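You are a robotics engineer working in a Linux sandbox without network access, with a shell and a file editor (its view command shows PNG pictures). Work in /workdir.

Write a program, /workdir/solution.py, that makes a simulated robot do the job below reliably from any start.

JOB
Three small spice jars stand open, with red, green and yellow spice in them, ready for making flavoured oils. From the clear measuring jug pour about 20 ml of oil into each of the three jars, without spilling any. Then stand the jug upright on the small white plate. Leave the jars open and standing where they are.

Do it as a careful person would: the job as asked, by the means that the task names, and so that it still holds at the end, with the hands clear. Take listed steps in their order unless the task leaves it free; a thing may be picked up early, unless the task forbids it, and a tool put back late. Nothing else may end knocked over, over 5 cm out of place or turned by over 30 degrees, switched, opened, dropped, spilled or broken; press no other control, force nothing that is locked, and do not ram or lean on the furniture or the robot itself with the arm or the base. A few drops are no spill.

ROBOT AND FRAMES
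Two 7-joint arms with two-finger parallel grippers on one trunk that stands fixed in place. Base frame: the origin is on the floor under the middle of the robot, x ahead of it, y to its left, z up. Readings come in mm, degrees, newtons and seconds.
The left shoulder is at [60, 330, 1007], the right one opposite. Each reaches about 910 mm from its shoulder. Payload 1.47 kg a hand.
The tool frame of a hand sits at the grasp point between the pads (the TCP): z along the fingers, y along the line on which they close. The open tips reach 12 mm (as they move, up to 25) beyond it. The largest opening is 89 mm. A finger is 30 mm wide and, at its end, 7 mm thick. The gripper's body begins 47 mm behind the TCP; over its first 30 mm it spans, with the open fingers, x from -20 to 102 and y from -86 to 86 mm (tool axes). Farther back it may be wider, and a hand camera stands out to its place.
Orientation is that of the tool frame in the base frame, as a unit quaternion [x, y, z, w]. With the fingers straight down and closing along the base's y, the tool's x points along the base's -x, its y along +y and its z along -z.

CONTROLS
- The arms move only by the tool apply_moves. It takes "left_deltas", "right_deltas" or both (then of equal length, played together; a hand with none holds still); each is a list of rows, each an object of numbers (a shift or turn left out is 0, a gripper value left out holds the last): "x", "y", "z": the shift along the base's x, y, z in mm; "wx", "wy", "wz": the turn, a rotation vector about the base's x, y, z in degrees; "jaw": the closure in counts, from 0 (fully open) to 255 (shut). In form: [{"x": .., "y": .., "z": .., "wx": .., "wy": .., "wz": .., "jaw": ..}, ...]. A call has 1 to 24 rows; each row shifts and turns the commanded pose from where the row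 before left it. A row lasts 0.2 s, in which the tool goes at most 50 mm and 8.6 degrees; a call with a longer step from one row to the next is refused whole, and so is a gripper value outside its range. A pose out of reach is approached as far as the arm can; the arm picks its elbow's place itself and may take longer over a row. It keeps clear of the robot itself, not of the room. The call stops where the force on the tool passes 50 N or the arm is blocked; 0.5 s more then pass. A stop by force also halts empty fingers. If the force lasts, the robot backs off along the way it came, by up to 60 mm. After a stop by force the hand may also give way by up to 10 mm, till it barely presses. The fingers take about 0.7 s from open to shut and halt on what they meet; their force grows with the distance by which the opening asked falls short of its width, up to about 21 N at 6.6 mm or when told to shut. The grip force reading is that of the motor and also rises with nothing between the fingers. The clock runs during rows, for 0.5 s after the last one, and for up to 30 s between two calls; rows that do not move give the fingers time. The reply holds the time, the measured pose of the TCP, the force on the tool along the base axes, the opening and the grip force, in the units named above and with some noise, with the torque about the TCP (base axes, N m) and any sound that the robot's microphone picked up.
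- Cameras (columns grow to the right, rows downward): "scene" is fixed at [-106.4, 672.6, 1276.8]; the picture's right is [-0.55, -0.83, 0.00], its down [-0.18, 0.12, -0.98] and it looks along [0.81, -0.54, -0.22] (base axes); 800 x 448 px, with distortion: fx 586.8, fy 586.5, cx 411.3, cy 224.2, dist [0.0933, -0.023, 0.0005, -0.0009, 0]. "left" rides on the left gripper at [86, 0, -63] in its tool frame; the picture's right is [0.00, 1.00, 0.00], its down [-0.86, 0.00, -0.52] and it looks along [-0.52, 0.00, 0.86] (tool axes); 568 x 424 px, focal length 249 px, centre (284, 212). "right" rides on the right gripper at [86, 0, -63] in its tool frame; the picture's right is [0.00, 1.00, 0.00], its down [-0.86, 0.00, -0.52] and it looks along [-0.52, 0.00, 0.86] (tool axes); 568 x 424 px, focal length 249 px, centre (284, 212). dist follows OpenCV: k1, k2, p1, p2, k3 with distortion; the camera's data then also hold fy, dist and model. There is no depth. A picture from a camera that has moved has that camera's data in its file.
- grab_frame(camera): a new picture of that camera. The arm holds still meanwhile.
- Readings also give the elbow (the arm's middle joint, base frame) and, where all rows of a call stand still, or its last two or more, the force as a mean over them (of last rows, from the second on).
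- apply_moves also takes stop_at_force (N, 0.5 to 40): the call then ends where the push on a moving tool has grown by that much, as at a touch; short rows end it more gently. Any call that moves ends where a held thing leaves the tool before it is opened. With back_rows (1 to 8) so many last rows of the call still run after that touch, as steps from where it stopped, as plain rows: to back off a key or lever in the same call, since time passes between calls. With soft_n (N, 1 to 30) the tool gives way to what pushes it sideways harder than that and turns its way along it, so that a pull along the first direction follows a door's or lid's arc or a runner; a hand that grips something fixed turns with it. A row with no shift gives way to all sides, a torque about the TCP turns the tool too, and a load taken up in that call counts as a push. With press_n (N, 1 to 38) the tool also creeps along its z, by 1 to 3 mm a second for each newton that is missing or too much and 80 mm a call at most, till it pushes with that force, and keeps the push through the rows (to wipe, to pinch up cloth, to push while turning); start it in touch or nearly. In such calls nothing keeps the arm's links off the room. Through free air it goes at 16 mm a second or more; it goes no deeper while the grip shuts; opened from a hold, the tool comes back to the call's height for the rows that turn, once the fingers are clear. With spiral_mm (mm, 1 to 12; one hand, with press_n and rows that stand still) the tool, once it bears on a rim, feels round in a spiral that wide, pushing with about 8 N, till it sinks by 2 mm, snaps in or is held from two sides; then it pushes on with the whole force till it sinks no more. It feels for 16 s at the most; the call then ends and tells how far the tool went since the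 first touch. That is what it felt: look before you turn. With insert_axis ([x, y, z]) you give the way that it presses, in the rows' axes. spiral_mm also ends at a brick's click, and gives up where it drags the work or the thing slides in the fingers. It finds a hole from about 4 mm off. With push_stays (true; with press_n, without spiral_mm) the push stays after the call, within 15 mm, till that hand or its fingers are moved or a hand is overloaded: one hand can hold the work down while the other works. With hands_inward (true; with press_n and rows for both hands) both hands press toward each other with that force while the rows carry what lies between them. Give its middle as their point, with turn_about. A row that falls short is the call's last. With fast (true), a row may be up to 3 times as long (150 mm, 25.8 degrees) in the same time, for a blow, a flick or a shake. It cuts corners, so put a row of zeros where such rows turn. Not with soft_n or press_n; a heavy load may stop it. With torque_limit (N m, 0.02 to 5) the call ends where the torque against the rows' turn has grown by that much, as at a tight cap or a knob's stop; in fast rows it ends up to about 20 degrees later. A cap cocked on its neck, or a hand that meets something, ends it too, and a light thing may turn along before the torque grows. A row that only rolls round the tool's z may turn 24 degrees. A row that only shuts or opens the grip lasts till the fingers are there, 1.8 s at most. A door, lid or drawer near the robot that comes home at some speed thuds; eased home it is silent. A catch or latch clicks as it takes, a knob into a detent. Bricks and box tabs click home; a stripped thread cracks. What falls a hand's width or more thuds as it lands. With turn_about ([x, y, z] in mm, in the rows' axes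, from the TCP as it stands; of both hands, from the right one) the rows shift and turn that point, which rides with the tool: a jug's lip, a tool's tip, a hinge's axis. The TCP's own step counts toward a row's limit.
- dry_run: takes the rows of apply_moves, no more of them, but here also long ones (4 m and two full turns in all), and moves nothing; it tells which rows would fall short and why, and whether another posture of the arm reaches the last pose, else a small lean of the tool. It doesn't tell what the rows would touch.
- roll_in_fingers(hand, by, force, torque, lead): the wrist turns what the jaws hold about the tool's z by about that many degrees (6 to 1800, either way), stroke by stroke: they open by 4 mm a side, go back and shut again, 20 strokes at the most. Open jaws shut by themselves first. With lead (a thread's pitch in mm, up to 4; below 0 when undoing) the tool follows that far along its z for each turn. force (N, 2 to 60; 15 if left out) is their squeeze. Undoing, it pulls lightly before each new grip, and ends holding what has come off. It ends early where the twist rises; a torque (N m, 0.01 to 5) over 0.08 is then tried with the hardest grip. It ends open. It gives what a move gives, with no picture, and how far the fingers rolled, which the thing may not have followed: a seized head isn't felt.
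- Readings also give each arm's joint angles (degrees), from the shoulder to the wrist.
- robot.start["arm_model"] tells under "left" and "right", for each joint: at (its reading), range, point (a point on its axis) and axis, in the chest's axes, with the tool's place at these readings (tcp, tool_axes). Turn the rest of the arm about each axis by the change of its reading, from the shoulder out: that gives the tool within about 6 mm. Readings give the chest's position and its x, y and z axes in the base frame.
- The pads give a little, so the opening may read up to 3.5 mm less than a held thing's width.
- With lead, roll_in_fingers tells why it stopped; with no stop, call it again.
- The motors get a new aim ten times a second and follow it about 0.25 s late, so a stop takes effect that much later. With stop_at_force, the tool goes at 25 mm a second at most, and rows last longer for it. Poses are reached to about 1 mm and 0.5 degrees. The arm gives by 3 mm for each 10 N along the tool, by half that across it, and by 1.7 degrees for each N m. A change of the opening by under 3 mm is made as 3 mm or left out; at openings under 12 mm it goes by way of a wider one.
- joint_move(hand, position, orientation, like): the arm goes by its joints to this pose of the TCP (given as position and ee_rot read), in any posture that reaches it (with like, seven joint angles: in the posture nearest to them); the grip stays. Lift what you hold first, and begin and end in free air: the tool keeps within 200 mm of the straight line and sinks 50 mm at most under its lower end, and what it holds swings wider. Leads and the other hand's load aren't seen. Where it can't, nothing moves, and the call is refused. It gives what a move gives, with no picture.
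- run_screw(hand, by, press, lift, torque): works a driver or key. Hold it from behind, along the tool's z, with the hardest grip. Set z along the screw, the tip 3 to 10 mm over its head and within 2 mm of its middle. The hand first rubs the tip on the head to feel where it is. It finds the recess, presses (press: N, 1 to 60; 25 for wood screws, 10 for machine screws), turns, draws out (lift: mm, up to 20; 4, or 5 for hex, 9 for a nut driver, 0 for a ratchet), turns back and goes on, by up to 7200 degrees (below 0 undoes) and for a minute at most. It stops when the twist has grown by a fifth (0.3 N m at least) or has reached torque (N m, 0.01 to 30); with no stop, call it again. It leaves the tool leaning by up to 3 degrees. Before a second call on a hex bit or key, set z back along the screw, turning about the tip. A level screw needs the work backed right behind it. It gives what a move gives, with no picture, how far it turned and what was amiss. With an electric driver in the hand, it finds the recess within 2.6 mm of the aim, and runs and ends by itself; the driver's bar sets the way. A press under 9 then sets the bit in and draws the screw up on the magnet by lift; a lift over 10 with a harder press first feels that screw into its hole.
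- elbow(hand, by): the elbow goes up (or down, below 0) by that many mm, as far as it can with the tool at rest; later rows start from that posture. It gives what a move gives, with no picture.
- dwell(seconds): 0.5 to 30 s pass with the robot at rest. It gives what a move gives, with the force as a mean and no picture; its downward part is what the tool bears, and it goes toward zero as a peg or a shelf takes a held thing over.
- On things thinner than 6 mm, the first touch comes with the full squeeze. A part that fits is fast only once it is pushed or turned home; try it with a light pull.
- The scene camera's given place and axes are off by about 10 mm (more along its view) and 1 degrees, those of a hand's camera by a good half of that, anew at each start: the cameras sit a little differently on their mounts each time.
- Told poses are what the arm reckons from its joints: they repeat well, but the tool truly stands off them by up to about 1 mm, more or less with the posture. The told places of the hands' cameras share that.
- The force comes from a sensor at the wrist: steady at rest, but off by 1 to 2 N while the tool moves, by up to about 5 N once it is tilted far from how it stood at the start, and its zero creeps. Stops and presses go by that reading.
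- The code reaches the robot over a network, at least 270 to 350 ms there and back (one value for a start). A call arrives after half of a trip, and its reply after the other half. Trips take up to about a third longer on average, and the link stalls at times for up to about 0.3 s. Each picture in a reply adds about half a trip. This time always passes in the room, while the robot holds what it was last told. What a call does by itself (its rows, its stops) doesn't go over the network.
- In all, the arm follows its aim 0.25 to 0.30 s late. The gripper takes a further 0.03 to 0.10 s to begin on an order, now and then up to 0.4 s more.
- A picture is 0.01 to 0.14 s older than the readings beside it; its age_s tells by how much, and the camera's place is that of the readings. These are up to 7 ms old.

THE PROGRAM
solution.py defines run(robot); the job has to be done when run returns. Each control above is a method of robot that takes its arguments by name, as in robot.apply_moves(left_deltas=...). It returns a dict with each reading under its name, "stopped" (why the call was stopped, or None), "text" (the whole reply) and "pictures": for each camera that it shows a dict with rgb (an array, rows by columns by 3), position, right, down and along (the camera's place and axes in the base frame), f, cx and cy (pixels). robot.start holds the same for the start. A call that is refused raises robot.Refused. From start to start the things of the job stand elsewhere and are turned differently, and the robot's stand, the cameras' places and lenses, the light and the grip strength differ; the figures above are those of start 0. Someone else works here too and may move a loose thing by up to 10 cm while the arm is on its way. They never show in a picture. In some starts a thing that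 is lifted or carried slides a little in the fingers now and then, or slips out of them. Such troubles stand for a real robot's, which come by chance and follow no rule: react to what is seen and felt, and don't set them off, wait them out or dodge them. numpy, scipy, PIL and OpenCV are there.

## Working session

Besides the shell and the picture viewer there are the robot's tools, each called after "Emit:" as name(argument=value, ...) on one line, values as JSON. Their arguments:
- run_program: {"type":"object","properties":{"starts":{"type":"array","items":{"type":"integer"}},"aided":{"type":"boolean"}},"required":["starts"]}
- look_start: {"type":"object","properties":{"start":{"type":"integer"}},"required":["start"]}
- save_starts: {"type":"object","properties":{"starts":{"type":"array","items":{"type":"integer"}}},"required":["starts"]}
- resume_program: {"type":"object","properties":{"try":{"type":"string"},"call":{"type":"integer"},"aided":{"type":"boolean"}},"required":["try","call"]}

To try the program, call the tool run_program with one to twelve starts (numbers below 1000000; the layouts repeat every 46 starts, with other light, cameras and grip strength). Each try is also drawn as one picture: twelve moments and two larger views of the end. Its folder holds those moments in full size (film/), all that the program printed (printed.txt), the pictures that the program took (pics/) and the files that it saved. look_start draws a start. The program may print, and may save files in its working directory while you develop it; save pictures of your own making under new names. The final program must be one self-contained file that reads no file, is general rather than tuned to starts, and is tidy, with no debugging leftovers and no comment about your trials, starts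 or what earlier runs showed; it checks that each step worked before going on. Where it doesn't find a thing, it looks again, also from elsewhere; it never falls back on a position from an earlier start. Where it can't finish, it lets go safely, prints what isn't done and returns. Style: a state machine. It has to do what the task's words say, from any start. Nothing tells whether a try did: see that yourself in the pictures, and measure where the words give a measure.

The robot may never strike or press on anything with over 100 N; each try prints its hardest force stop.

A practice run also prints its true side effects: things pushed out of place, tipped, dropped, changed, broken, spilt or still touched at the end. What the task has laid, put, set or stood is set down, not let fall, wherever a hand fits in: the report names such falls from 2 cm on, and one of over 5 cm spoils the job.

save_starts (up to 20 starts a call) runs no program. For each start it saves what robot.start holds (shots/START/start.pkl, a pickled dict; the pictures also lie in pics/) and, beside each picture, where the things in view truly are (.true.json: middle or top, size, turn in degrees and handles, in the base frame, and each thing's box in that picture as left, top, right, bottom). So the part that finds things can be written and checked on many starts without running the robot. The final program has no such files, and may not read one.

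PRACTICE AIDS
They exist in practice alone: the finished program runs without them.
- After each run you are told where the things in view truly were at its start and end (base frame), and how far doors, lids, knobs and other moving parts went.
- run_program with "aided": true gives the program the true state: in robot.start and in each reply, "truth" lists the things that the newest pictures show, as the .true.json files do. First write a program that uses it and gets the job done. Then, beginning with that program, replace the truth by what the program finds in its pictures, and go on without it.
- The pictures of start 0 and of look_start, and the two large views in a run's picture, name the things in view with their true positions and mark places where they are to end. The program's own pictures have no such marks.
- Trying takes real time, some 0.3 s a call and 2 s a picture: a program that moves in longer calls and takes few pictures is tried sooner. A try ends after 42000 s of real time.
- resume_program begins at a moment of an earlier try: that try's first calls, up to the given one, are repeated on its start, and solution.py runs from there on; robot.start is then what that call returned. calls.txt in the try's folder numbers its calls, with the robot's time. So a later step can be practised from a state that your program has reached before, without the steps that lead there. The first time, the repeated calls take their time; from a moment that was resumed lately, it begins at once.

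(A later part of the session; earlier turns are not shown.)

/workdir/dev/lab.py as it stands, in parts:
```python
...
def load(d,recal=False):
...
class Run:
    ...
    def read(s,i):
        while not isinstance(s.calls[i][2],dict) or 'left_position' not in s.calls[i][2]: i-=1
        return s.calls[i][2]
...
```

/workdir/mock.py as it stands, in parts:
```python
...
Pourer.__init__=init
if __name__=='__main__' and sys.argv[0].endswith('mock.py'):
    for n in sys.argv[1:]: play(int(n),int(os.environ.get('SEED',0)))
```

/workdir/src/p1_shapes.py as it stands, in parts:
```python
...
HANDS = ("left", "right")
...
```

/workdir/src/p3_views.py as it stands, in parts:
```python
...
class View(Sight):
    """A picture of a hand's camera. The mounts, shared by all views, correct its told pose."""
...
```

Emit:
run_program(starts=[490,493,495,497,498,499,500,501,502,503,462,463], aided=false)

```text
start 490: the program ran to its end; ended at 416 s after 205 calls; force stops 0; side effects: none; picture: runs/036_start490/film.png
truly, at the start (base frame, mm): measuring jug middle [455.0, 358.0, 982.0], turned 151.0 degrees; spice jar middle [451.0, 98.0, 960.0], turned -126.0 degrees; spice jar middle [590.0, -39.0, 960.0], turned -10.0 degrees; spice jar middle [386.0, -9.0, 960.0], turned -150.0 degrees; side plate middle [812.0, 273.0, 920.0], turned 138.0 degrees
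truly, at the end (base frame, mm): measuring jug middle [804.0, 288.0, 989.0], turned 134.0 degrees; spice jar middle [451.0, 98.0, 960.0], turned -126.0 degrees; spice jar middle [590.0, -39.0, 960.0], turned -10.0 degrees; spice jar middle [386.0, -9.0, 960.0], turned -150.0 degrees; side plate middle [812.0, 273.0, 920.0], turned 138.0 degrees; lid middle [420.0, -410.0, 919.0], turned -90.0 degrees; lid middle [420.0, -350.0, 919.0], turned -90.0 degrees; lid middle [480.0, -380.0, 919.0], turned -90.0 degrees
truly, parts that move: clean steel grinder jar hub turns from 0 (shut) to 360 (open) degrees: 0 at the start, 0 to 0 on the way, 0 at the end; top back counter drawer slides from 0 (shut) to 475 (open) mm: 0 at the start, 0 to 0 on the way, 0 at the end; second back counter drawer slides from 0 (shut) to 475 (open) mm: 0 at the start, 0 to 0 on the way, 0 at the end; tap spout turns from 0 (shut) to 60 (open) degrees: 0 at the start, 0 to 0 on the way, 0 at the end; tap lever turns from 0 (shut) to 40 (open) degrees: 0 at the start, 0 to 0 on the way, 0 at the end
poured about 20 ml into the red jar
poured about 20 ml into the green jar
poured about 20 ml into the yellow jar
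the jug stands on the plate

start 493: the program ran to its end; ended at 508 s after 256 calls; force stops 0; side effects: none; picture: runs/036_start493/film.png
truly, at the start (base frame, mm): measuring jug middle [455.0, 87.0, 982.0], turned -40.0 degrees; spice jar middle [537.0, -94.0, 960.0], turned -53.0 degrees; spice jar middle [428.0, -91.0, 960.0], turned 35.0 degrees; spice jar middle [510.0, -221.0, 960.0], turned -101.0 degrees; side plate middle [811.0, 308.0, 920.0], turned 18.0 degrees; lid middle [470.0, -350.0, 919.0], turned -90.0 degrees; lid middle [470.0, -410.0, 919.0], turned -90.0 degrees; lid middle [530.0, -380.0, 919.0], turned -90.0 degrees; lid middle [792.0, -120.0, 1177.0], turned -100.0 degrees; clean steel grinder jar middle [644.0, -401.0, 969.0], turned -110.0 degrees
truly, at the end (base frame, mm): measuring jug middle [822.0, 322.0, 989.0], turned 60.0 degrees; spice jar middle [537.0, -94.0, 960.0], turned -53.0 degrees; spice jar middle [428.0, -91.0, 960.0], turned 35.0 degrees; spice jar middle [510.0, -221.0, 960.0], turned -101.0 degrees; side plate middle [811.0, 308.0, 920.0], turned 18.0 degrees; lid middle [470.0, -410.0, 919.0], turned -90.0 degrees; lid middle [470.0, -350.0, 919.0], turned -90.0 degrees; lid middle [530.0, -380.0, 919.0], turned -90.0 degrees
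truly, parts that move: clean steel grinder jar hub turns from 0 (shut) to 360 (open) degrees: 0 at the start, 0 to 0 on the way, 0 at the end; top back counter drawer slides from 0 (shut) to 475 (open) mm: 0 at the start, 0 to 0 on the way, 0 at the end; tap spout turns from 0 (shut) to 60 (open) degrees: 0 at the start, 0 to 0 on the way, 0 at the end; tap lever turns from 0 (shut) to 40 (open) degrees: 0 at the start, 0 to 0 on the way, 0 at the end
poured about 21 ml into the green jar
poured about 20 ml into the red jar
poured about 19 ml into the yellow jar
the jug stands on the plate

start 495: the program ran to its end; ended at 565 s after 270 calls; force stops 0; side effects: none; picture: runs/036_start495/film.png
truly, at the start (base frame, mm): measuring jug middle [459.0, 235.0, 982.0], turned 81.0 degrees; spice jar middle [602.0, 62.0, 960.0], turned -93.0 degrees; spice jar middle [690.0, 48.0, 960.0], turned 153.0 degrees; spice jar middle [656.0, -32.0, 960.0], turned -110.0 degrees; side plate middle [739.0, 274.0, 920.0], turned -119.0 degrees; lid middle [470.0, -350.0, 919.0], turned -90.0 degrees; lid middle [470.0, -410.0, 919.0], turned -90.0 degrees; lid middle [530.0, -380.0, 919.0], turned -90.0 degrees
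truly, at the end (base frame, mm): measuring jug middle [741.0, 262.0, 989.0], turned -73.0 degrees; spice jar middle [602.0, 62.0, 960.0], turned -93.0 degrees; spice jar middle [690.0, 48.0, 960.0], turned 153.0 degrees; spice jar middle [656.0, -32.0, 960.0], turned -110.0 degrees; side plate middle [739.0, 274.0, 920.0], turned -119.0 degrees; lid middle [470.0, -410.0, 919.0], turned -90.0 degrees; lid middle [470.0, -350.0, 919.0], turned -90.0 degrees; lid middle [530.0, -380.0, 919.0], turned -90.0 degrees
truly, parts that move: clean steel grinder jar hub turns from 0 (shut) to 360 (open) degrees: 0 at the start, 0 to 0 on the way, 0 at the end; top back counter drawer slides from 0 (shut) to 475 (open) mm: 0 at the start, 0 to 0 on the way, 0 at the end; second back counter drawer slides from 0 (shut) to 475 (open) mm: 0 at the start, 0 to 0 on the way, 0 at the end
poured about 21 ml into the red jar
poured about 19 ml into the green jar
poured about 20 ml into the yellow jar
the jug stands on the plate

start 497: the program ran to its end; ended at 572 s after 281 calls; force stops 0; side effects: none; picture: runs/036_start497/film.png
truly, at the start (base frame, mm): measuring jug middle [487.0, 203.0, 982.0], turned -167.0 degrees; spice jar middle [411.0, -62.0, 960.0], turned 72.0 degrees; spice jar middle [710.0, -155.0, 960.0], turned 88.0 degrees; spice jar middle [687.0, 9.0, 960.0], turned -148.0 degrees; side plate middle [704.0, 215.0, 920.0], turned -93.0 degrees; lid middle [470.0, -400.0, 919.0], turned -90.0 degrees
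truly, at the end (base frame, mm): measuring jug middle [719.0, 224.0, 989.0], turned 49.0 degrees; spice jar middle [411.0, -62.0, 960.0], turned 72.0 degrees; spice jar middle [710.0, -155.0, 960.0], turned 88.0 degrees; spice jar middle [687.0, 9.0, 960.0], turned -148.0 degrees; side plate middle [704.0, 215.0, 920.0], turned -93.0 degrees; lid middle [470.0, -460.0, 919.0], turned -90.0 degrees; lid middle [470.0, -400.0, 919.0], turned -90.0 degrees; lid middle [530.0, -430.0, 919.0], turned -90.0 degrees
truly, parts that move: clean steel grinder jar hub turns from 0 (shut) to 360 (open) degrees: 0 at the start, 0 to 0 on the way, 0 at the end
poured about 20 ml into the red jar
poured about 22 ml into the yellow jar
poured about 19 ml into the green jar
PLACE: the plate is not where it was
the jug stands on the plate

start 498: the program ran to its end; ended at 474 s after 228 calls; force stops 0; side effects: none; picture: runs/036_start498/film.png
truly, at the start (base frame, mm): measuring jug middle [548.0, 285.0, 982.0], turned 100.0 degrees; spice jar middle [429.0, 309.0, 960.0], turned 25.0 degrees; spice jar middle [684.0, 91.0, 960.0], turned -15.0 degrees; spice jar middle [472.0, 75.0, 960.0], turned 93.0 degrees; side plate middle [768.0, 298.0, 920.0], turned -90.0 degrees
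truly, at the end (base frame, mm): measuring jug middle [754.0, 305.0, 989.0], turned 150.0 degrees; spice jar middle [429.0, 309.0, 960.0], turned 25.0 degrees; spice jar middle [684.0, 91.0, 960.0], turned -15.0 degrees; spice jar middle [472.0, 75.0, 960.0], turned 93.0 degrees; side plate middle [768.0, 298.0, 920.0], turned -90.0 degrees; lid middle [470.0, -460.0, 919.0], turned -90.0 degrees; lid middle [470.0, -400.0, 919.0], turned -90.0 degrees; lid middle [530.0, -430.0, 919.0], turned -90.0 degrees
truly, parts that move: clean steel grinder jar hub turns from 0 (shut) to 360 (open) degrees: 0 at the start, 0 to 0 on the way, 0 at the end; tap spout turns from 0 (shut) to 60 (open) degrees: 0 at the start, 0 to 0 on the way, 0 at the end; tap lever turns from 0 (shut) to 40 (open) degrees: 0 at the start, 0 to 0 on the way, 0 at the end
poured about 19 ml into the yellow jar
poured about 20 ml into the red jar
poured about 20 ml into the green jar
the jug stands on the plate

start 499: the program ran to its end; ended at 472 s after 235 calls; force stops 0; side effects: none; picture: runs/036_start499/film.png
truly, at the start (base frame, mm): measuring jug middle [482.0, 150.0, 982.0], turned -70.0 degrees; spice jar middle [638.0, 67.0, 960.0], turned 80.0 degrees; spice jar middle [428.0, 10.0, 960.0], turned 10.0 degrees; spice jar middle [436.0, -342.0, 960.0], turned 110.0 degrees; side plate middle [704.0, 224.0, 920.0], turned 175.0 degrees; lid middle [470.0, -450.0, 919.0], turned -90.0 degrees
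truly, at the end (base frame, mm): measuring jug middle [693.0, 236.0, 989.0], turned 133.0 degrees; spice jar middle [638.0, 67.0, 960.0], turned 80.0 degrees; spice jar middle [428.0, 10.0, 960.0], turned 10.0 degrees; spice jar middle [436.0, -342.0, 960.0], turned 110.0 degrees; side plate middle [704.0, 224.0, 920.0], turned 175.0 degrees; lid middle [470.0, -450.0, 919.0], turned -90.0 degrees; lid middle [470.0, -510.0, 919.0], turned -90.0 degrees; lid middle [530.0, -480.0, 919.0], turned -90.0 degrees
truly, parts that move: clean steel grinder jar hub turns from 0 (shut) to 360 (open) degrees: 0 at the start, 0 to 0 on the way, 0 at the end; tap spout turns from 0 (shut) to 60 (open) degrees: 0 at the start, 0 to 0 on the way, 0 at the end; top back counter drawer slides from 0 (shut) to 475 (open) mm: 0 at the start, 0 to 0 on the way, 0 at the end; tap lever turns from 0 (shut) to 40 (open) degrees: 0 at the start, 0 to 0 on the way, 0 at the end
poured about 19 ml into the green jar
poured about 19 ml into the yellow jar
poured about 21 ml into the red jar
the jug stands on the plate

start 500: the program ran to its end; ended at 406 s after 199 calls; force stops 0; side effects: none; picture: runs/036_start500/film.png
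truly, at the start (base frame, mm): measuring jug middle [453.0, 254.0, 982.0], turned -31.0 degrees; spice jar middle [653.0, 151.0, 960.0], turned 111.0 degrees; spice jar middle [559.0, -145.0, 960.0], turned 171.0 degrees; spice jar middle [601.0, -325.0, 960.0], turned -128.0 degrees; side plate middle [815.0, 300.0, 920.0], turned 177.0 degrees; lid middle [470.0, -400.0, 919.0], turned -90.0 degrees; lid middle [470.0, -460.0, 919.0], turned -90.0 degrees; lid middle [530.0, -430.0, 919.0], turned -90.0 degrees
truly, at the end (base frame, mm): measuring jug middle [803.0, 311.0, 989.0], turned 134.0 degrees; spice jar middle [653.0, 151.0, 960.0], turned 111.0 degrees; spice jar middle [559.0, -145.0, 960.0], turned 171.0 degrees; spice jar middle [601.0, -325.0, 960.0], turned -128.0 degrees; side plate middle [815.0, 300.0, 920.0], turned 177.0 degrees; lid middle [470.0, -460.0, 919.0], turned -90.0 degrees; lid middle [470.0, -400.0, 919.0], turned -90.0 degrees; lid middle [530.0, -430.0, 919.0], turned -90.0 degrees
truly, parts that move: clean steel grinder jar hub turns from 0 (shut) to 360 (open) degrees: 0 at the start, 0 to 0 on the way, 0 at the end; tap spout turns from 0 (shut) to 60 (open) degrees: 0 at the start, 0 to 0 on the way, 0 at the end; top back counter drawer slides from 0 (shut) to 475 (open) mm: 0 at the start, 0 to 0 on the way, 0 at the end; tap lever turns from 0 (shut) to 40 (open) degrees: 0 at the start, 0 to 0 on the way, 0 at the end
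poured about 20 ml into the green jar
poured about 19 ml into the red jar
poured about 20 ml into the yellow jar
the jug stands on the plate

start 501: the program ran to its end; ended at 414 s after 211 calls; force stops 0; side effects: none; picture: runs/036_start501/film.png
truly, at the start (base frame, mm): measuring jug middle [605.0, 382.0, 982.0], turned 99.0 degrees; spice jar middle [551.0, 93.0, 960.0], turned 23.0 degrees; spice jar middle [441.0, -143.0, 960.0], turned 24.0 degrees; spice jar middle [730.0, -106.0, 960.0], turned -38.0 degrees; side plate middle [817.0, 333.0, 920.0], turned 85.0 degrees; lid middle [470.0, -350.0, 919.0], turned -90.0 degrees
truly, at the end (base frame, mm): measuring jug middle [807.0, 347.0, 989.0], turned 158.0 degrees; spice jar middle [551.0, 93.0, 960.0], turned 23.0 degrees; spice jar middle [441.0, -143.0, 960.0], turned 24.0 degrees; spice jar middle [730.0, -106.0, 960.0], turned -38.0 degrees; side plate middle [817.0, 333.0, 920.0], turned 85.0 degrees; lid middle [470.0, -410.0, 919.0], turned -90.0 degrees; lid middle [470.0, -350.0, 919.0], turned -90.0 degrees; lid middle [530.0, -380.0, 919.0], turned -90.0 degrees
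truly, parts that move: clean steel grinder jar hub turns from 0 (shut) to 360 (open) degrees: 0 at the start, 0 to 0 on the way, 0 at the end; tap spout turns from 0 (shut) to 60 (open) degrees: 0 at the start, 0 to 0 on the way, 0 at the end; tap lever turns from 0 (shut) to 40 (open) degrees: 0 at the start, 0 to 0 on the way, 0 at the end; top back counter drawer slides from 0 (shut) to 475 (open) mm: 0 at the start, 0 to 0 on the way, 0 at the end
poured about 21 ml into the red jar
poured about 21 ml into the green jar
poured about 19 ml into the yellow jar
the jug stands on the plate

start 502: the program ran to its end; ended at 376 s after 180 calls; force stops 0; side effects: none; picture: runs/036_start502/film.png
truly, at the start (base frame, mm): measuring jug middle [620.0, 336.0, 982.0], turned -165.0 degrees; spice jar middle [582.0, -22.0, 960.0], turned 61.0 degrees; spice jar middle [621.0, -274.0, 960.0], turned 157.0 degrees; spice jar middle [487.0, -18.0, 960.0], turned 155.0 degrees; side plate middle [706.0, 127.0, 920.0], turned -90.0 degrees; lid middle [470.0, -400.0, 919.0], turned -90.0 degrees; lid middle [530.0, -430.0, 919.0], turned -90.0 degrees; lid middle [470.0, -460.0, 919.0], turned -90.0 degrees
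truly, at the end (base frame, mm): measuring jug middle [699.0, 140.0, 989.0], turned 137.0 degrees; spice jar middle [582.0, -22.0, 960.0], turned 61.0 degrees; spice jar middle [621.0, -274.0, 960.0], turned 157.0 degrees; spice jar middle [487.0, -18.0, 960.0], turned 155.0 degrees; side plate middle [706.0, 127.0, 920.0], turned -90.0 degrees; lid middle [470.0, -460.0, 919.0], turned -90.0 degrees; lid middle [470.0, -400.0, 919.0], turned -90.0 degrees; lid middle [530.0, -430.0, 919.0], turned -90.0 degrees
truly, parts that move: clean steel grinder jar hub turns from 0 (shut) to 360 (open) degrees: 0 at the start, 0 to 0 on the way, 0 at the end
poured about 19 ml into the yellow jar
poured about 19 ml into the green jar
poured about 19 ml into the red jar
the jug stands on the plate

start 503: the program ran to its end; ended at 424 s after 212 calls; force stops 0; side effects: none; picture: runs/036_start503/film.png
truly, at the start (base frame, mm): measuring jug middle [483.0, 342.0, 982.0], turned 103.0 degrees; spice jar middle [602.0, -37.0, 960.0], turned 49.0 degrees; spice jar middle [407.0, 121.0, 960.0], turned 110.0 degrees; spice jar middle [624.0, -223.0, 960.0], turned 67.0 degrees; side plate middle [827.0, 288.0, 920.0], turned -20.0 degrees; lid middle [470.0, -350.0, 919.0], turned -90.0 degrees; lid middle [470.0, -410.0, 919.0], turned -90.0 degrees; lid middle [530.0, -380.0, 919.0], turned -90.0 degrees; clean steel grinder jar middle [687.0, -401.0, 969.0], turned -110.0 degrees
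truly, at the end (base frame, mm): measuring jug middle [812.0, 294.0, 989.0], turned 165.0 degrees; spice jar middle [602.0, -37.0, 960.0], turned 49.0 degrees; spice jar middle [407.0, 121.0, 960.0], turned 110.0 degrees; spice jar middle [624.0, -223.0, 960.0], turned 67.0 degrees; side plate middle [827.0, 288.0, 920.0], turned -20.0 degrees; lid middle [470.0, -410.0, 919.0], turned -90.0 degrees; lid middle [470.0, -350.0, 919.0], turned -90.0 degrees; lid middle [530.0, -380.0, 919.0], turned -90.0 degrees
truly, parts that move: clean steel grinder jar hub turns from 0 (shut) to 360 (open) degrees: 0 at the start, 0 to 0 on the way, 0 at the end; top back counter drawer slides from 0 (shut) to 475 (open) mm: 0 at the start, 0 to 0 on the way, 0 at the end; tap lever turns from 0 (shut) to 40 (open) degrees: 0 at the start, 0 to 0 on the way, 0 at the end
poured about 20 ml into the green jar
poured about 20 ml into the red jar
poured about 20 ml into the yellow jar
the jug stands on the plate

start 462: the program ran to its end; ended at 537 s after 265 calls; force stops 0; side effects: none; picture: runs/036_start462/film.png
truly, at the start (base frame, mm): measuring jug middle [493.0, 220.0, 982.0], turned -71.0 degrees; spice jar middle [498.0, 77.0, 960.0], turned 179.0 degrees; spice jar middle [644.0, -173.0, 960.0], turned 46.0 degrees; spice jar middle [688.0, -57.0, 960.0], turned 122.0 degrees; side plate middle [729.0, 249.0, 920.0], turned -155.0 degrees; lid middle [420.0, -400.0, 919.0], turned -90.0 degrees; lid middle [420.0, -460.0, 919.0], turned -90.0 degrees; lid middle [480.0, -430.0, 919.0], turned -90.0 degrees
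truly, at the end (base frame, mm): measuring jug middle [715.0, 237.0, 989.0], turned -150.0 degrees; spice jar middle [498.0, 77.0, 960.0], turned 179.0 degrees; spice jar middle [644.0, -173.0, 960.0], turned 46.0 degrees; spice jar middle [688.0, -57.0, 960.0], turned 122.0 degrees; side plate middle [729.0, 249.0, 920.0], turned -155.0 degrees; lid middle [420.0, -460.0, 919.0], turned -90.0 degrees; lid middle [420.0, -400.0, 919.0], turned -90.0 degrees; lid middle [480.0, -430.0, 919.0], turned -90.0 degrees
truly, parts that move: clean steel grinder jar hub turns from 0 (shut) to 360 (open) degrees: 0 at the start, 0 to 0 on the way, 0 at the end; tap spout turns from 0 (shut) to 60 (open) degrees: 0 at the start, 0 to 0 on the way, 0 at the end; tap lever turns from 0 (shut) to 40 (open) degrees: 0 at the start, 0 to 0 on the way, 0 at the end
poured about 22 ml into the red jar
poured about 21 ml into the yellow jar
poured about 19 ml into the green jar
the jug stands on the plate

start 463: the program ran to its end; ended at 405 s after 200 calls; force stops 0; side effects: none; picture: runs/036_start463/film.png
truly, at the start (base frame, mm): measuring jug middle [462.0, 349.0, 982.0], turned -2.0 degrees; spice jar middle [766.0, 32.0, 960.0], turned 121.0 degrees; spice jar middle [495.0, 209.0, 960.0], turned -140.0 degrees; spice jar middle [678.0, -144.0, 960.0], turned -160.0 degrees; side plate middle [899.0, 370.0, 920.0], turned -150.0 degrees; lid middle [470.0, -350.0, 919.0], turned -90.0 degrees; lid middle [470.0, -410.0, 919.0], turned -90.0 degrees; lid middle [530.0, -380.0, 919.0], turned -90.0 degrees
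truly, at the end (base frame, mm): measuring jug middle [889.0, 384.0, 989.0], turned 137.0 degrees; spice jar middle [766.0, 32.0, 960.0], turned 121.0 degrees; spice jar middle [495.0, 209.0, 960.0], turned -140.0 degrees; spice jar middle [678.0, -144.0, 960.0], turned -160.0 degrees; side plate middle [899.0, 370.0, 920.0], turned -150.0 degrees; lid middle [470.0, -410.0, 919.0], turned -90.0 degrees; lid middle [470.0, -350.0, 919.0], turned -90.0 degrees; lid middle [530.0, -380.0, 919.0], turned -90.0 degrees
truly, parts that move: clean steel grinder jar hub turns from 0 (shut) to 360 (open) degrees: 0 at the start, 0 to 0 on the way, 0 at the end; tap spout turns from 0 (shut) to 60 (open) degrees: 0 at the start, 0 to 0 on the way, 0 at the end; tap lever turns from 0 (shut) to 40 (open) degrees: 0 at the start, 0 to 0 on the way, 0 at the end
poured about 19 ml into the green jar
poured about 21 ml into the red jar
poured about 21 ml into the yellow jar
the jug stands on the plate
```

```bash
cd /workdir && md5sum solution.py && ls runs | grep 036 && ls runs/036_start490 runs/036_start490/film && ls runs/036_start490/pics | wc -l && du -sh runs/036_* | tail -12; df -h /workdir | tail -1
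```

```text
2963d7640cc0d9acc22c19c171ccf77d  solution.py
036_start462
036_start463
036_start490
036_start493
036_start495
036_start497
036_start498
036_start499
036_start500
036_start501
036_start502
036_start503
runs/036_start490:
calls.txt
film
film.png
pics
printed.txt
solution.py

runs/036_start490/film:
00_0s.png
01_21s.png
02_49s.png
03_79s.png
04_110s.png
05_134s.png
06_170s.png
07_199s.png
08_255s.png
09_297s.png
10_369s.png
11_416s.png
140
38M	runs/036_start462
32M	runs/036_start463
33M	runs/036_start490
35M	runs/036_start493
41M	runs/036_start495
40M	runs/036_start497
35M	runs/036_start498
34M	runs/036_start499
32M	runs/036_start500
36M	runs/036_start501
30M	runs/036_start502
35M	runs/036_start503
/dev/vda        252G  4.3G   77G   6% /
```

View /workdir/runs/036_start497/film.png

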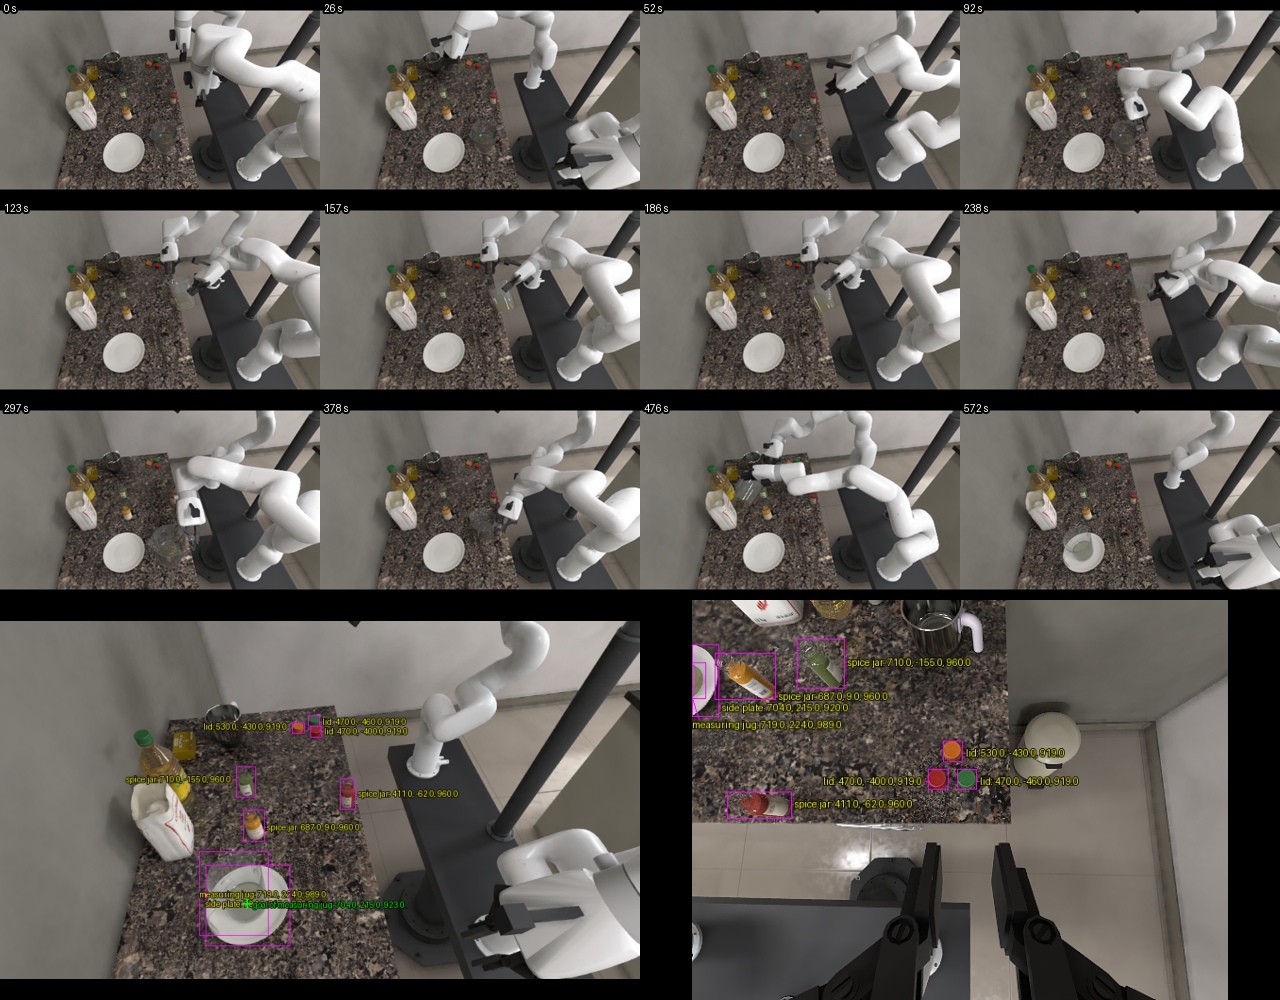

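```bash
cd /workdir && mkdir -p keep && for d in runs/036_*; do cp -r $d keep/; done; head -30 runs/036_start490/calls.txt | cut -c1-250; ls runs/036_start490/pics | tr '\n' ' '; cat runs/036_start490/pics/$(ls runs/036_start490/pics | grep json | tail -1); cat dev/lab.py
```

```text
1 1.6 s apply_moves
2 7.5 s apply_moves
3 9.0 s apply_moves
4 14.8 s apply_moves
5 16.4 s apply_moves
6 16.8 s grab_frame
7 21.0 s apply_moves
8 21.4 s grab_frame
9 24.6 s apply_moves
10 24.9 s grab_frame
11 27.6 s apply_moves
12 28.0 s grab_frame
13 31.6 s apply_moves
14 31.9 s grab_frame
15 36.0 s apply_moves
16 36.4 s grab_frame
17 39.4 s apply_moves
18 41.0 s apply_moves
19 41.4 s grab_frame
20 45.2 s apply_moves
21 45.5 s grab_frame
22 48.9 s apply_moves
23 49.3 s grab_frame
24 52.9 s apply_moves
25 53.3 s grab_frame
26 56.6 s apply_moves
27 57.0 s grab_frame
28 60.0 s apply_moves
29 73.4 s apply_moves
30 73.8 s grab_frame
000_left.json 000_left.png 000_right.json 000_right.png 000_scene.json 000_scene.png 008_right.json 008_right.png 011_right.json 011_right.png 013_right.json 013_right.png 016_right.json 016_right.png 018_right.json 018_right.png 021_right.json 021_right.png 024_left.json 024_left.png 027_left.json 027_left.png 030_left.json 030_left.png 032_left.json 032_left.png 035_left.json 035_left.png 039_left.json 039_left.png 041_left.json 041_left.png 044_left.json 044_left.png 046_left.json 046_left.png 049_left.json 049_left.png 051_left.json 051_left.png 063_right.json 063_right.png 067_right.json 067_right.png 068_right.json 068_right.png 072_right.json 072_right.png 074_right.json 074_right.png 079_right.json 079_right.png 082_right.json 082_right.png 086_right.json 086_right.png 091_right.json 091_right.png 094_right.json 094_right.png 098_right.json 098_right.png 101_right.json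 101_right.png 105_right.json 105_right.png 108_right.json 108_right.png 112_right.json 112_right.png 115_right.json 115_right.png 119_right.json 119_right.png 122_right.json 122_right.png 124_right.json 124_right.png 128_right.json 128_right.png 131_right.json 131_right.png 136_right.json 136_right.png 139_right.json 139_right.png 148_right.json 148_right.png 151_right.json 151_right.png 152_right.json 152_right.png 156_right.json 156_right.png 158_right.json 158_right.png 161_right.json 161_right.png 165_right.json 165_right.png 168_right.json 168_right.png 171_right.json 171_right.png 174_right.json 174_right.png 178_right.json 178_right.png 187_right.json 187_right.png 190_right.json 190_right.png 191_right.json 191_right.png 194_right.json 194_right.png 196_right.json 196_right.png 200_right.json 200_right.png 202_right.json 202_right.png 205_right.json 205_right.png 208_right.json 208_right.png 213_right.json 213_right.png 216_right.json 216_right.png 223_left.json 223_left.png 234_left.json 234_left.png 236_left.json 236_left.png 238_left.json 238_left.png 240_left.json 240_left.png {"position": [763.0, 190.7, 1278.4], "right": [-0.0669, -0.9455, -0.3187], "down": [-0.9933, 0.033, 0.1109], "along": [-0.0944, 0.324, -0.9413], "f": 248.9, "cx": 284.0, "cy": 212.0, "age_s": 0.106}# notes
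import pickle,glob,time,sys,os,re
sys.path.insert(0,'/workdir')
from mont import mont,plot
exec(compile(''.join(open(f).read() for f in sorted(glob.glob('/workdir/src/p*.py'))),'sol','exec'))
def load(d,recal=False):
    n=int(d.split('start')[1]); L=pickle.load(open(d+'/log.pkl','rb')); s=pickle.load(open('shots/%d/start.pkl'%n,'rb'))
    mounts={h:np.eye(4) for h in HANDS}
    S=[View(s['pictures'][h],h,88.8,mounts) for h in HANDS]; J=[]
    for l in L: (S if l['tag']=='s' else J).append(View(l['pic'],l['cam'],l['read'][l['cam']+'_grip_width'],mounts))
    T={}
    for l in L:
        for t in l['truth']: T[(t['name'],tuple(t['centre']))]=t
    if recal or not os.path.exists(d+'/cal.pkl'):
        z=calibrate(S,900.); pickle.dump((z,dict(mounts)),open(d+'/cal.pkl','wb'))
    z,m=pickle.load(open(d+'/cal.pkl','rb')); mounts.update(m)
    return S,J,z,list(T.values())
DIRS=sorted(glob.glob('runs/019_*'),key=lambda d:int(d.split('start')[1]))
def true_jug(T):
    t=[t for t in T if 'jug' in t['name']][0]; a=np.radians(t['yaw']); return np.r_[np.array(t['centre'][:2])-16*np.array([np.cos(a),np.sin(a)]),t['yaw']]
def true_jar_parts(T,z): return [np.r_[ring(24,0,12),ring(24,100,12)]+[*t['centre'][:2],z] for t in T if t['name']=='spice jar']
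wrap=lambda a:(a+180)%360-180
def planner(n):
    d='runs/019_start%d'%n; S,J,z,T=load(d); tj=true_jug(T); st=pickle.load(open('shots/%d/start.pkl'%n,'rb'))
    R=Room(Counter(S,z),dict(zip(SPICES,[np.array(t['centre'][:2]) for t in T if t['name']=='spice jar'])),[np.array(t['centre'][:2]) for t in T if 'plate' in t['name']][0],tj[:2])
    R.jug=R.counter.standing(*tj); return Planner({h:Arm(st,h) for h in HANDS},R),R
class Run:
    def __init__(s,d):
        s.d=d if '/' in d else sorted(glob.glob('runs/*'+d))[-1]; s.calls,s.notes=pickle.load(open(s.d+'/rec.pkl','rb'))
        s.mounts=([n[3]['mounts'] for n in s.notes if 'mounts' in n[3]] or [{h:np.eye(4) for h in HANDS}])[-1]
        F=[f for f in sorted(glob.glob(s.d+'/pics/*.png'),key=lambda f:int(os.path.basename(f).split('_')[0])) if '/000_' not in f]
        s.files=dict(zip([i for i,c in enumerate(s.calls) if c[0]=='grab_frame'],F))
    def read(s,i):
        while not isinstance(s.calls[i][2],dict) or 'left_position' not in s.calls[i][2]: i-=1
        return s.calls[i][2]
    def reply(s,i):
        o=s.calls[i][2]
        return {**o,'pictures':{c:{**p,'rgb':cv2.imread(s.files[i] if i else s.d+'/pics/000_%s.png'%c)[...,::-1].copy()} for c,p in o['pictures'].items()}}
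    def view(s,i):
        while s.calls[i][0]!='grab_frame': i-=1
        h=s.calls[i][1]['camera']; return View(s.reply(i)['pictures'][h],h,s.read(i)[h+'_grip_width'],s.mounts)
    def tool(s,i,h): r=s.read(i); return pose(r[h+'_position'],Rotation.from_quat(r[h+'_ee_rot']).as_matrix())
    def truth(s,i,name):
        while s.calls[i][0]!='grab_frame': i-=1
        return [t for t in s.calls[i][2].get('truth') or [] if name in t['name']]
def observations(R):
    out=[]
    for name,i,t,d in R.notes:
        if name=='watch' and 'next' in d: bg=i
        if name=='fit': F=d; fi=i
        if name=='observe' and 'error' not in d: out.append(dict(d,i=fi,bg=bg,t=t,tool=F['tool'],held=F['held'],fitted=F['fitted'],contrast=F['contrast']))
    return out
def dots(im,v,parts,col):
    for p,n,w in zip(*outline(v,parts,5)):
        if w>0: cv2.circle(im,tuple(p.round().astype(int)),0,col)
def slid6(g,x): return GRIPS[g].held@BAR@shift(*x[:3])@turn(*x[3:])@inv(BAR)
def true_held(R,i,h,g):
    """true slide (x,y,z,rx,ry,rz about the bar) at call i"""
    T=[t for t in (R.calls[i][2].get('truth') or []) if 'jug' in t['name']] if isinstance(R.calls[i][2],dict) else []
    if not T: return None
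    t=T[0]; tool=R.tool(i,h)
    def res(x):
        J=tool@slid6(g,x); P=placed(J,np.concatenate(JUG))
        return np.r_[placed(J,[16,0,72.5])-t['centre'],placed(J,[97,0,80.5])-t['handles'][0],tilt_of(J)-t.get('tilt',0),wrap(np.degrees(np.arctan2(J[1,0],J[0,0]))-t['yaw']),(np.abs(J[2,:3])@[173,120,145]-np.diff(t['foot_top_z'])[0])*.7,x[3]*.08,x[4]*1.5,x[5]*.05]
    return least_squares(res,np.full(6,.1)).x
def holders(R):
    ev={i:(d['holder'],d['grip'],name) for name,i,t,d in R.notes if 'next' in d}; out=[]; cur=(None,None,'')
    for i in range(len(R.calls)): cur=ev.get(i,cur); out.append(cur)
    return out
```

```bash
cd /workdir && python3 - <<'E'
import cv2,glob,numpy as np
ims=[]
for d in sorted(glob.glob('runs/036_*')):
    f=sorted(glob.glob(d+'/film/*.png'))[-1]; im=cv2.imread(f); im=cv2.resize(im,(533,299),interpolation=cv2.INTER_AREA)
    cv2.putText(im,d[-3:],(8,24),0,0.8,(0,255,255),2); ims.append(im)
cv2.imwrite('v/end036.png',np.vstack([np.hstack(ims[i:i+3]) for i in range(0,12,3)]))
E
```

```text
(no output)
```

View /workdir/v/end036.png

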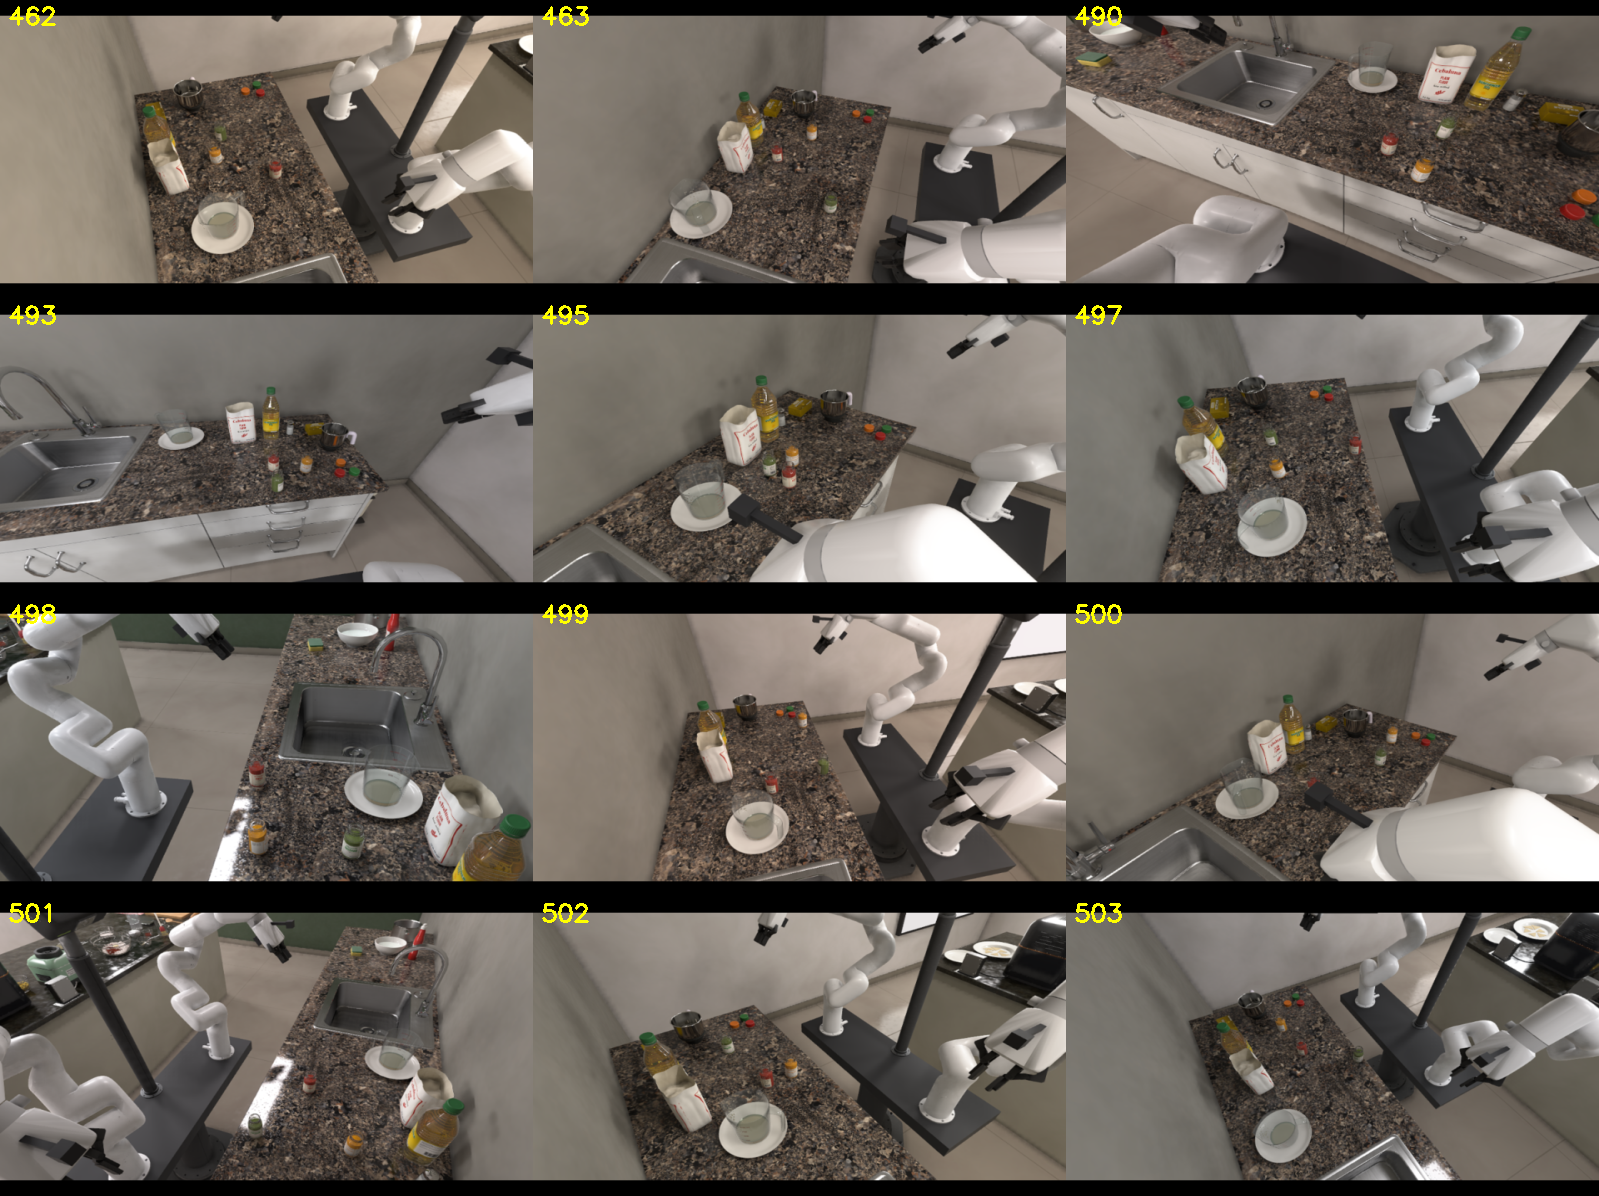

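```bash
cd /workdir && cat > pv.py <<'E'
exec(open('dev/lab.py').read())
import json
def pics(d):
    out=[]
    for f in sorted(glob.glob(d+'/pics/*.png'),key=lambda f:int(os.path.basename(f).split('_')[0])):
        if 'scene' in f: continue
        j=json.load(open(f[:-3]+'json')); out.append((f,f.split('_')[-1][:-4],j))
    return out
def groups(d):
    G=[]
    for p in pics(d):
        if G and G[-1][-1][1]==p[1] and norm(np.subtract(G[-1][-1][2]['position'],p[2]['position']))<3: G[-1].append(p)
        else: G.append([p])
    return [g for g in G if len(g)>=6]
def view(p,mounts=None): return View({**p[2],'rgb':cv2.imread(p[0])[...,::-1].copy()},p[1],28,mounts or {h:np.eye(4) for h in HANDS})
if __name__=='__main__':
    rows=[]
    for d in sorted(glob.glob('keep/036_*')):
        G=groups(d); print(d,[len(g) for g in G])
        row=[]
        for g in G:
            for p in (g[-5],g[-3]):
                im=cv2.imread(p[0]); c=(284,125); im=im[c[1]-60:c[1]+60,c[0]-55:c[0]+55]
                row.append(cv2.resize(im,None,fx=2.3,fy=2.3,interpolation=cv2.INTER_CUBIC))
        row=np.hstack(row[:6]); cv2.putText(row,d[-3:],(4,20),0,.7,(0,255,255),2); rows.append(row)
    for k in range(3): cv2.imwrite('v/p036_%d.png'%k,np.vstack(rows[4*k:4*k+4]))
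E
python3 pv.py
```

```text
keep/036_start462 [21, 10, 10]
keep/036_start463 [22, 10, 10]
keep/036_start490 [22, 10, 10]
keep/036_start493 [29, 10, 10]
keep/036_start495 [24, 10, 10]
keep/036_start497 [24, 10, 10]
keep/036_start498 [21, 10, 10]
keep/036_start499 [24, 10, 10]
keep/036_start500 [21, 10, 10]
keep/036_start501 [25, 10, 10]
keep/036_start502 [14, 10, 10]
keep/036_start503 [24, 10, 10]
```

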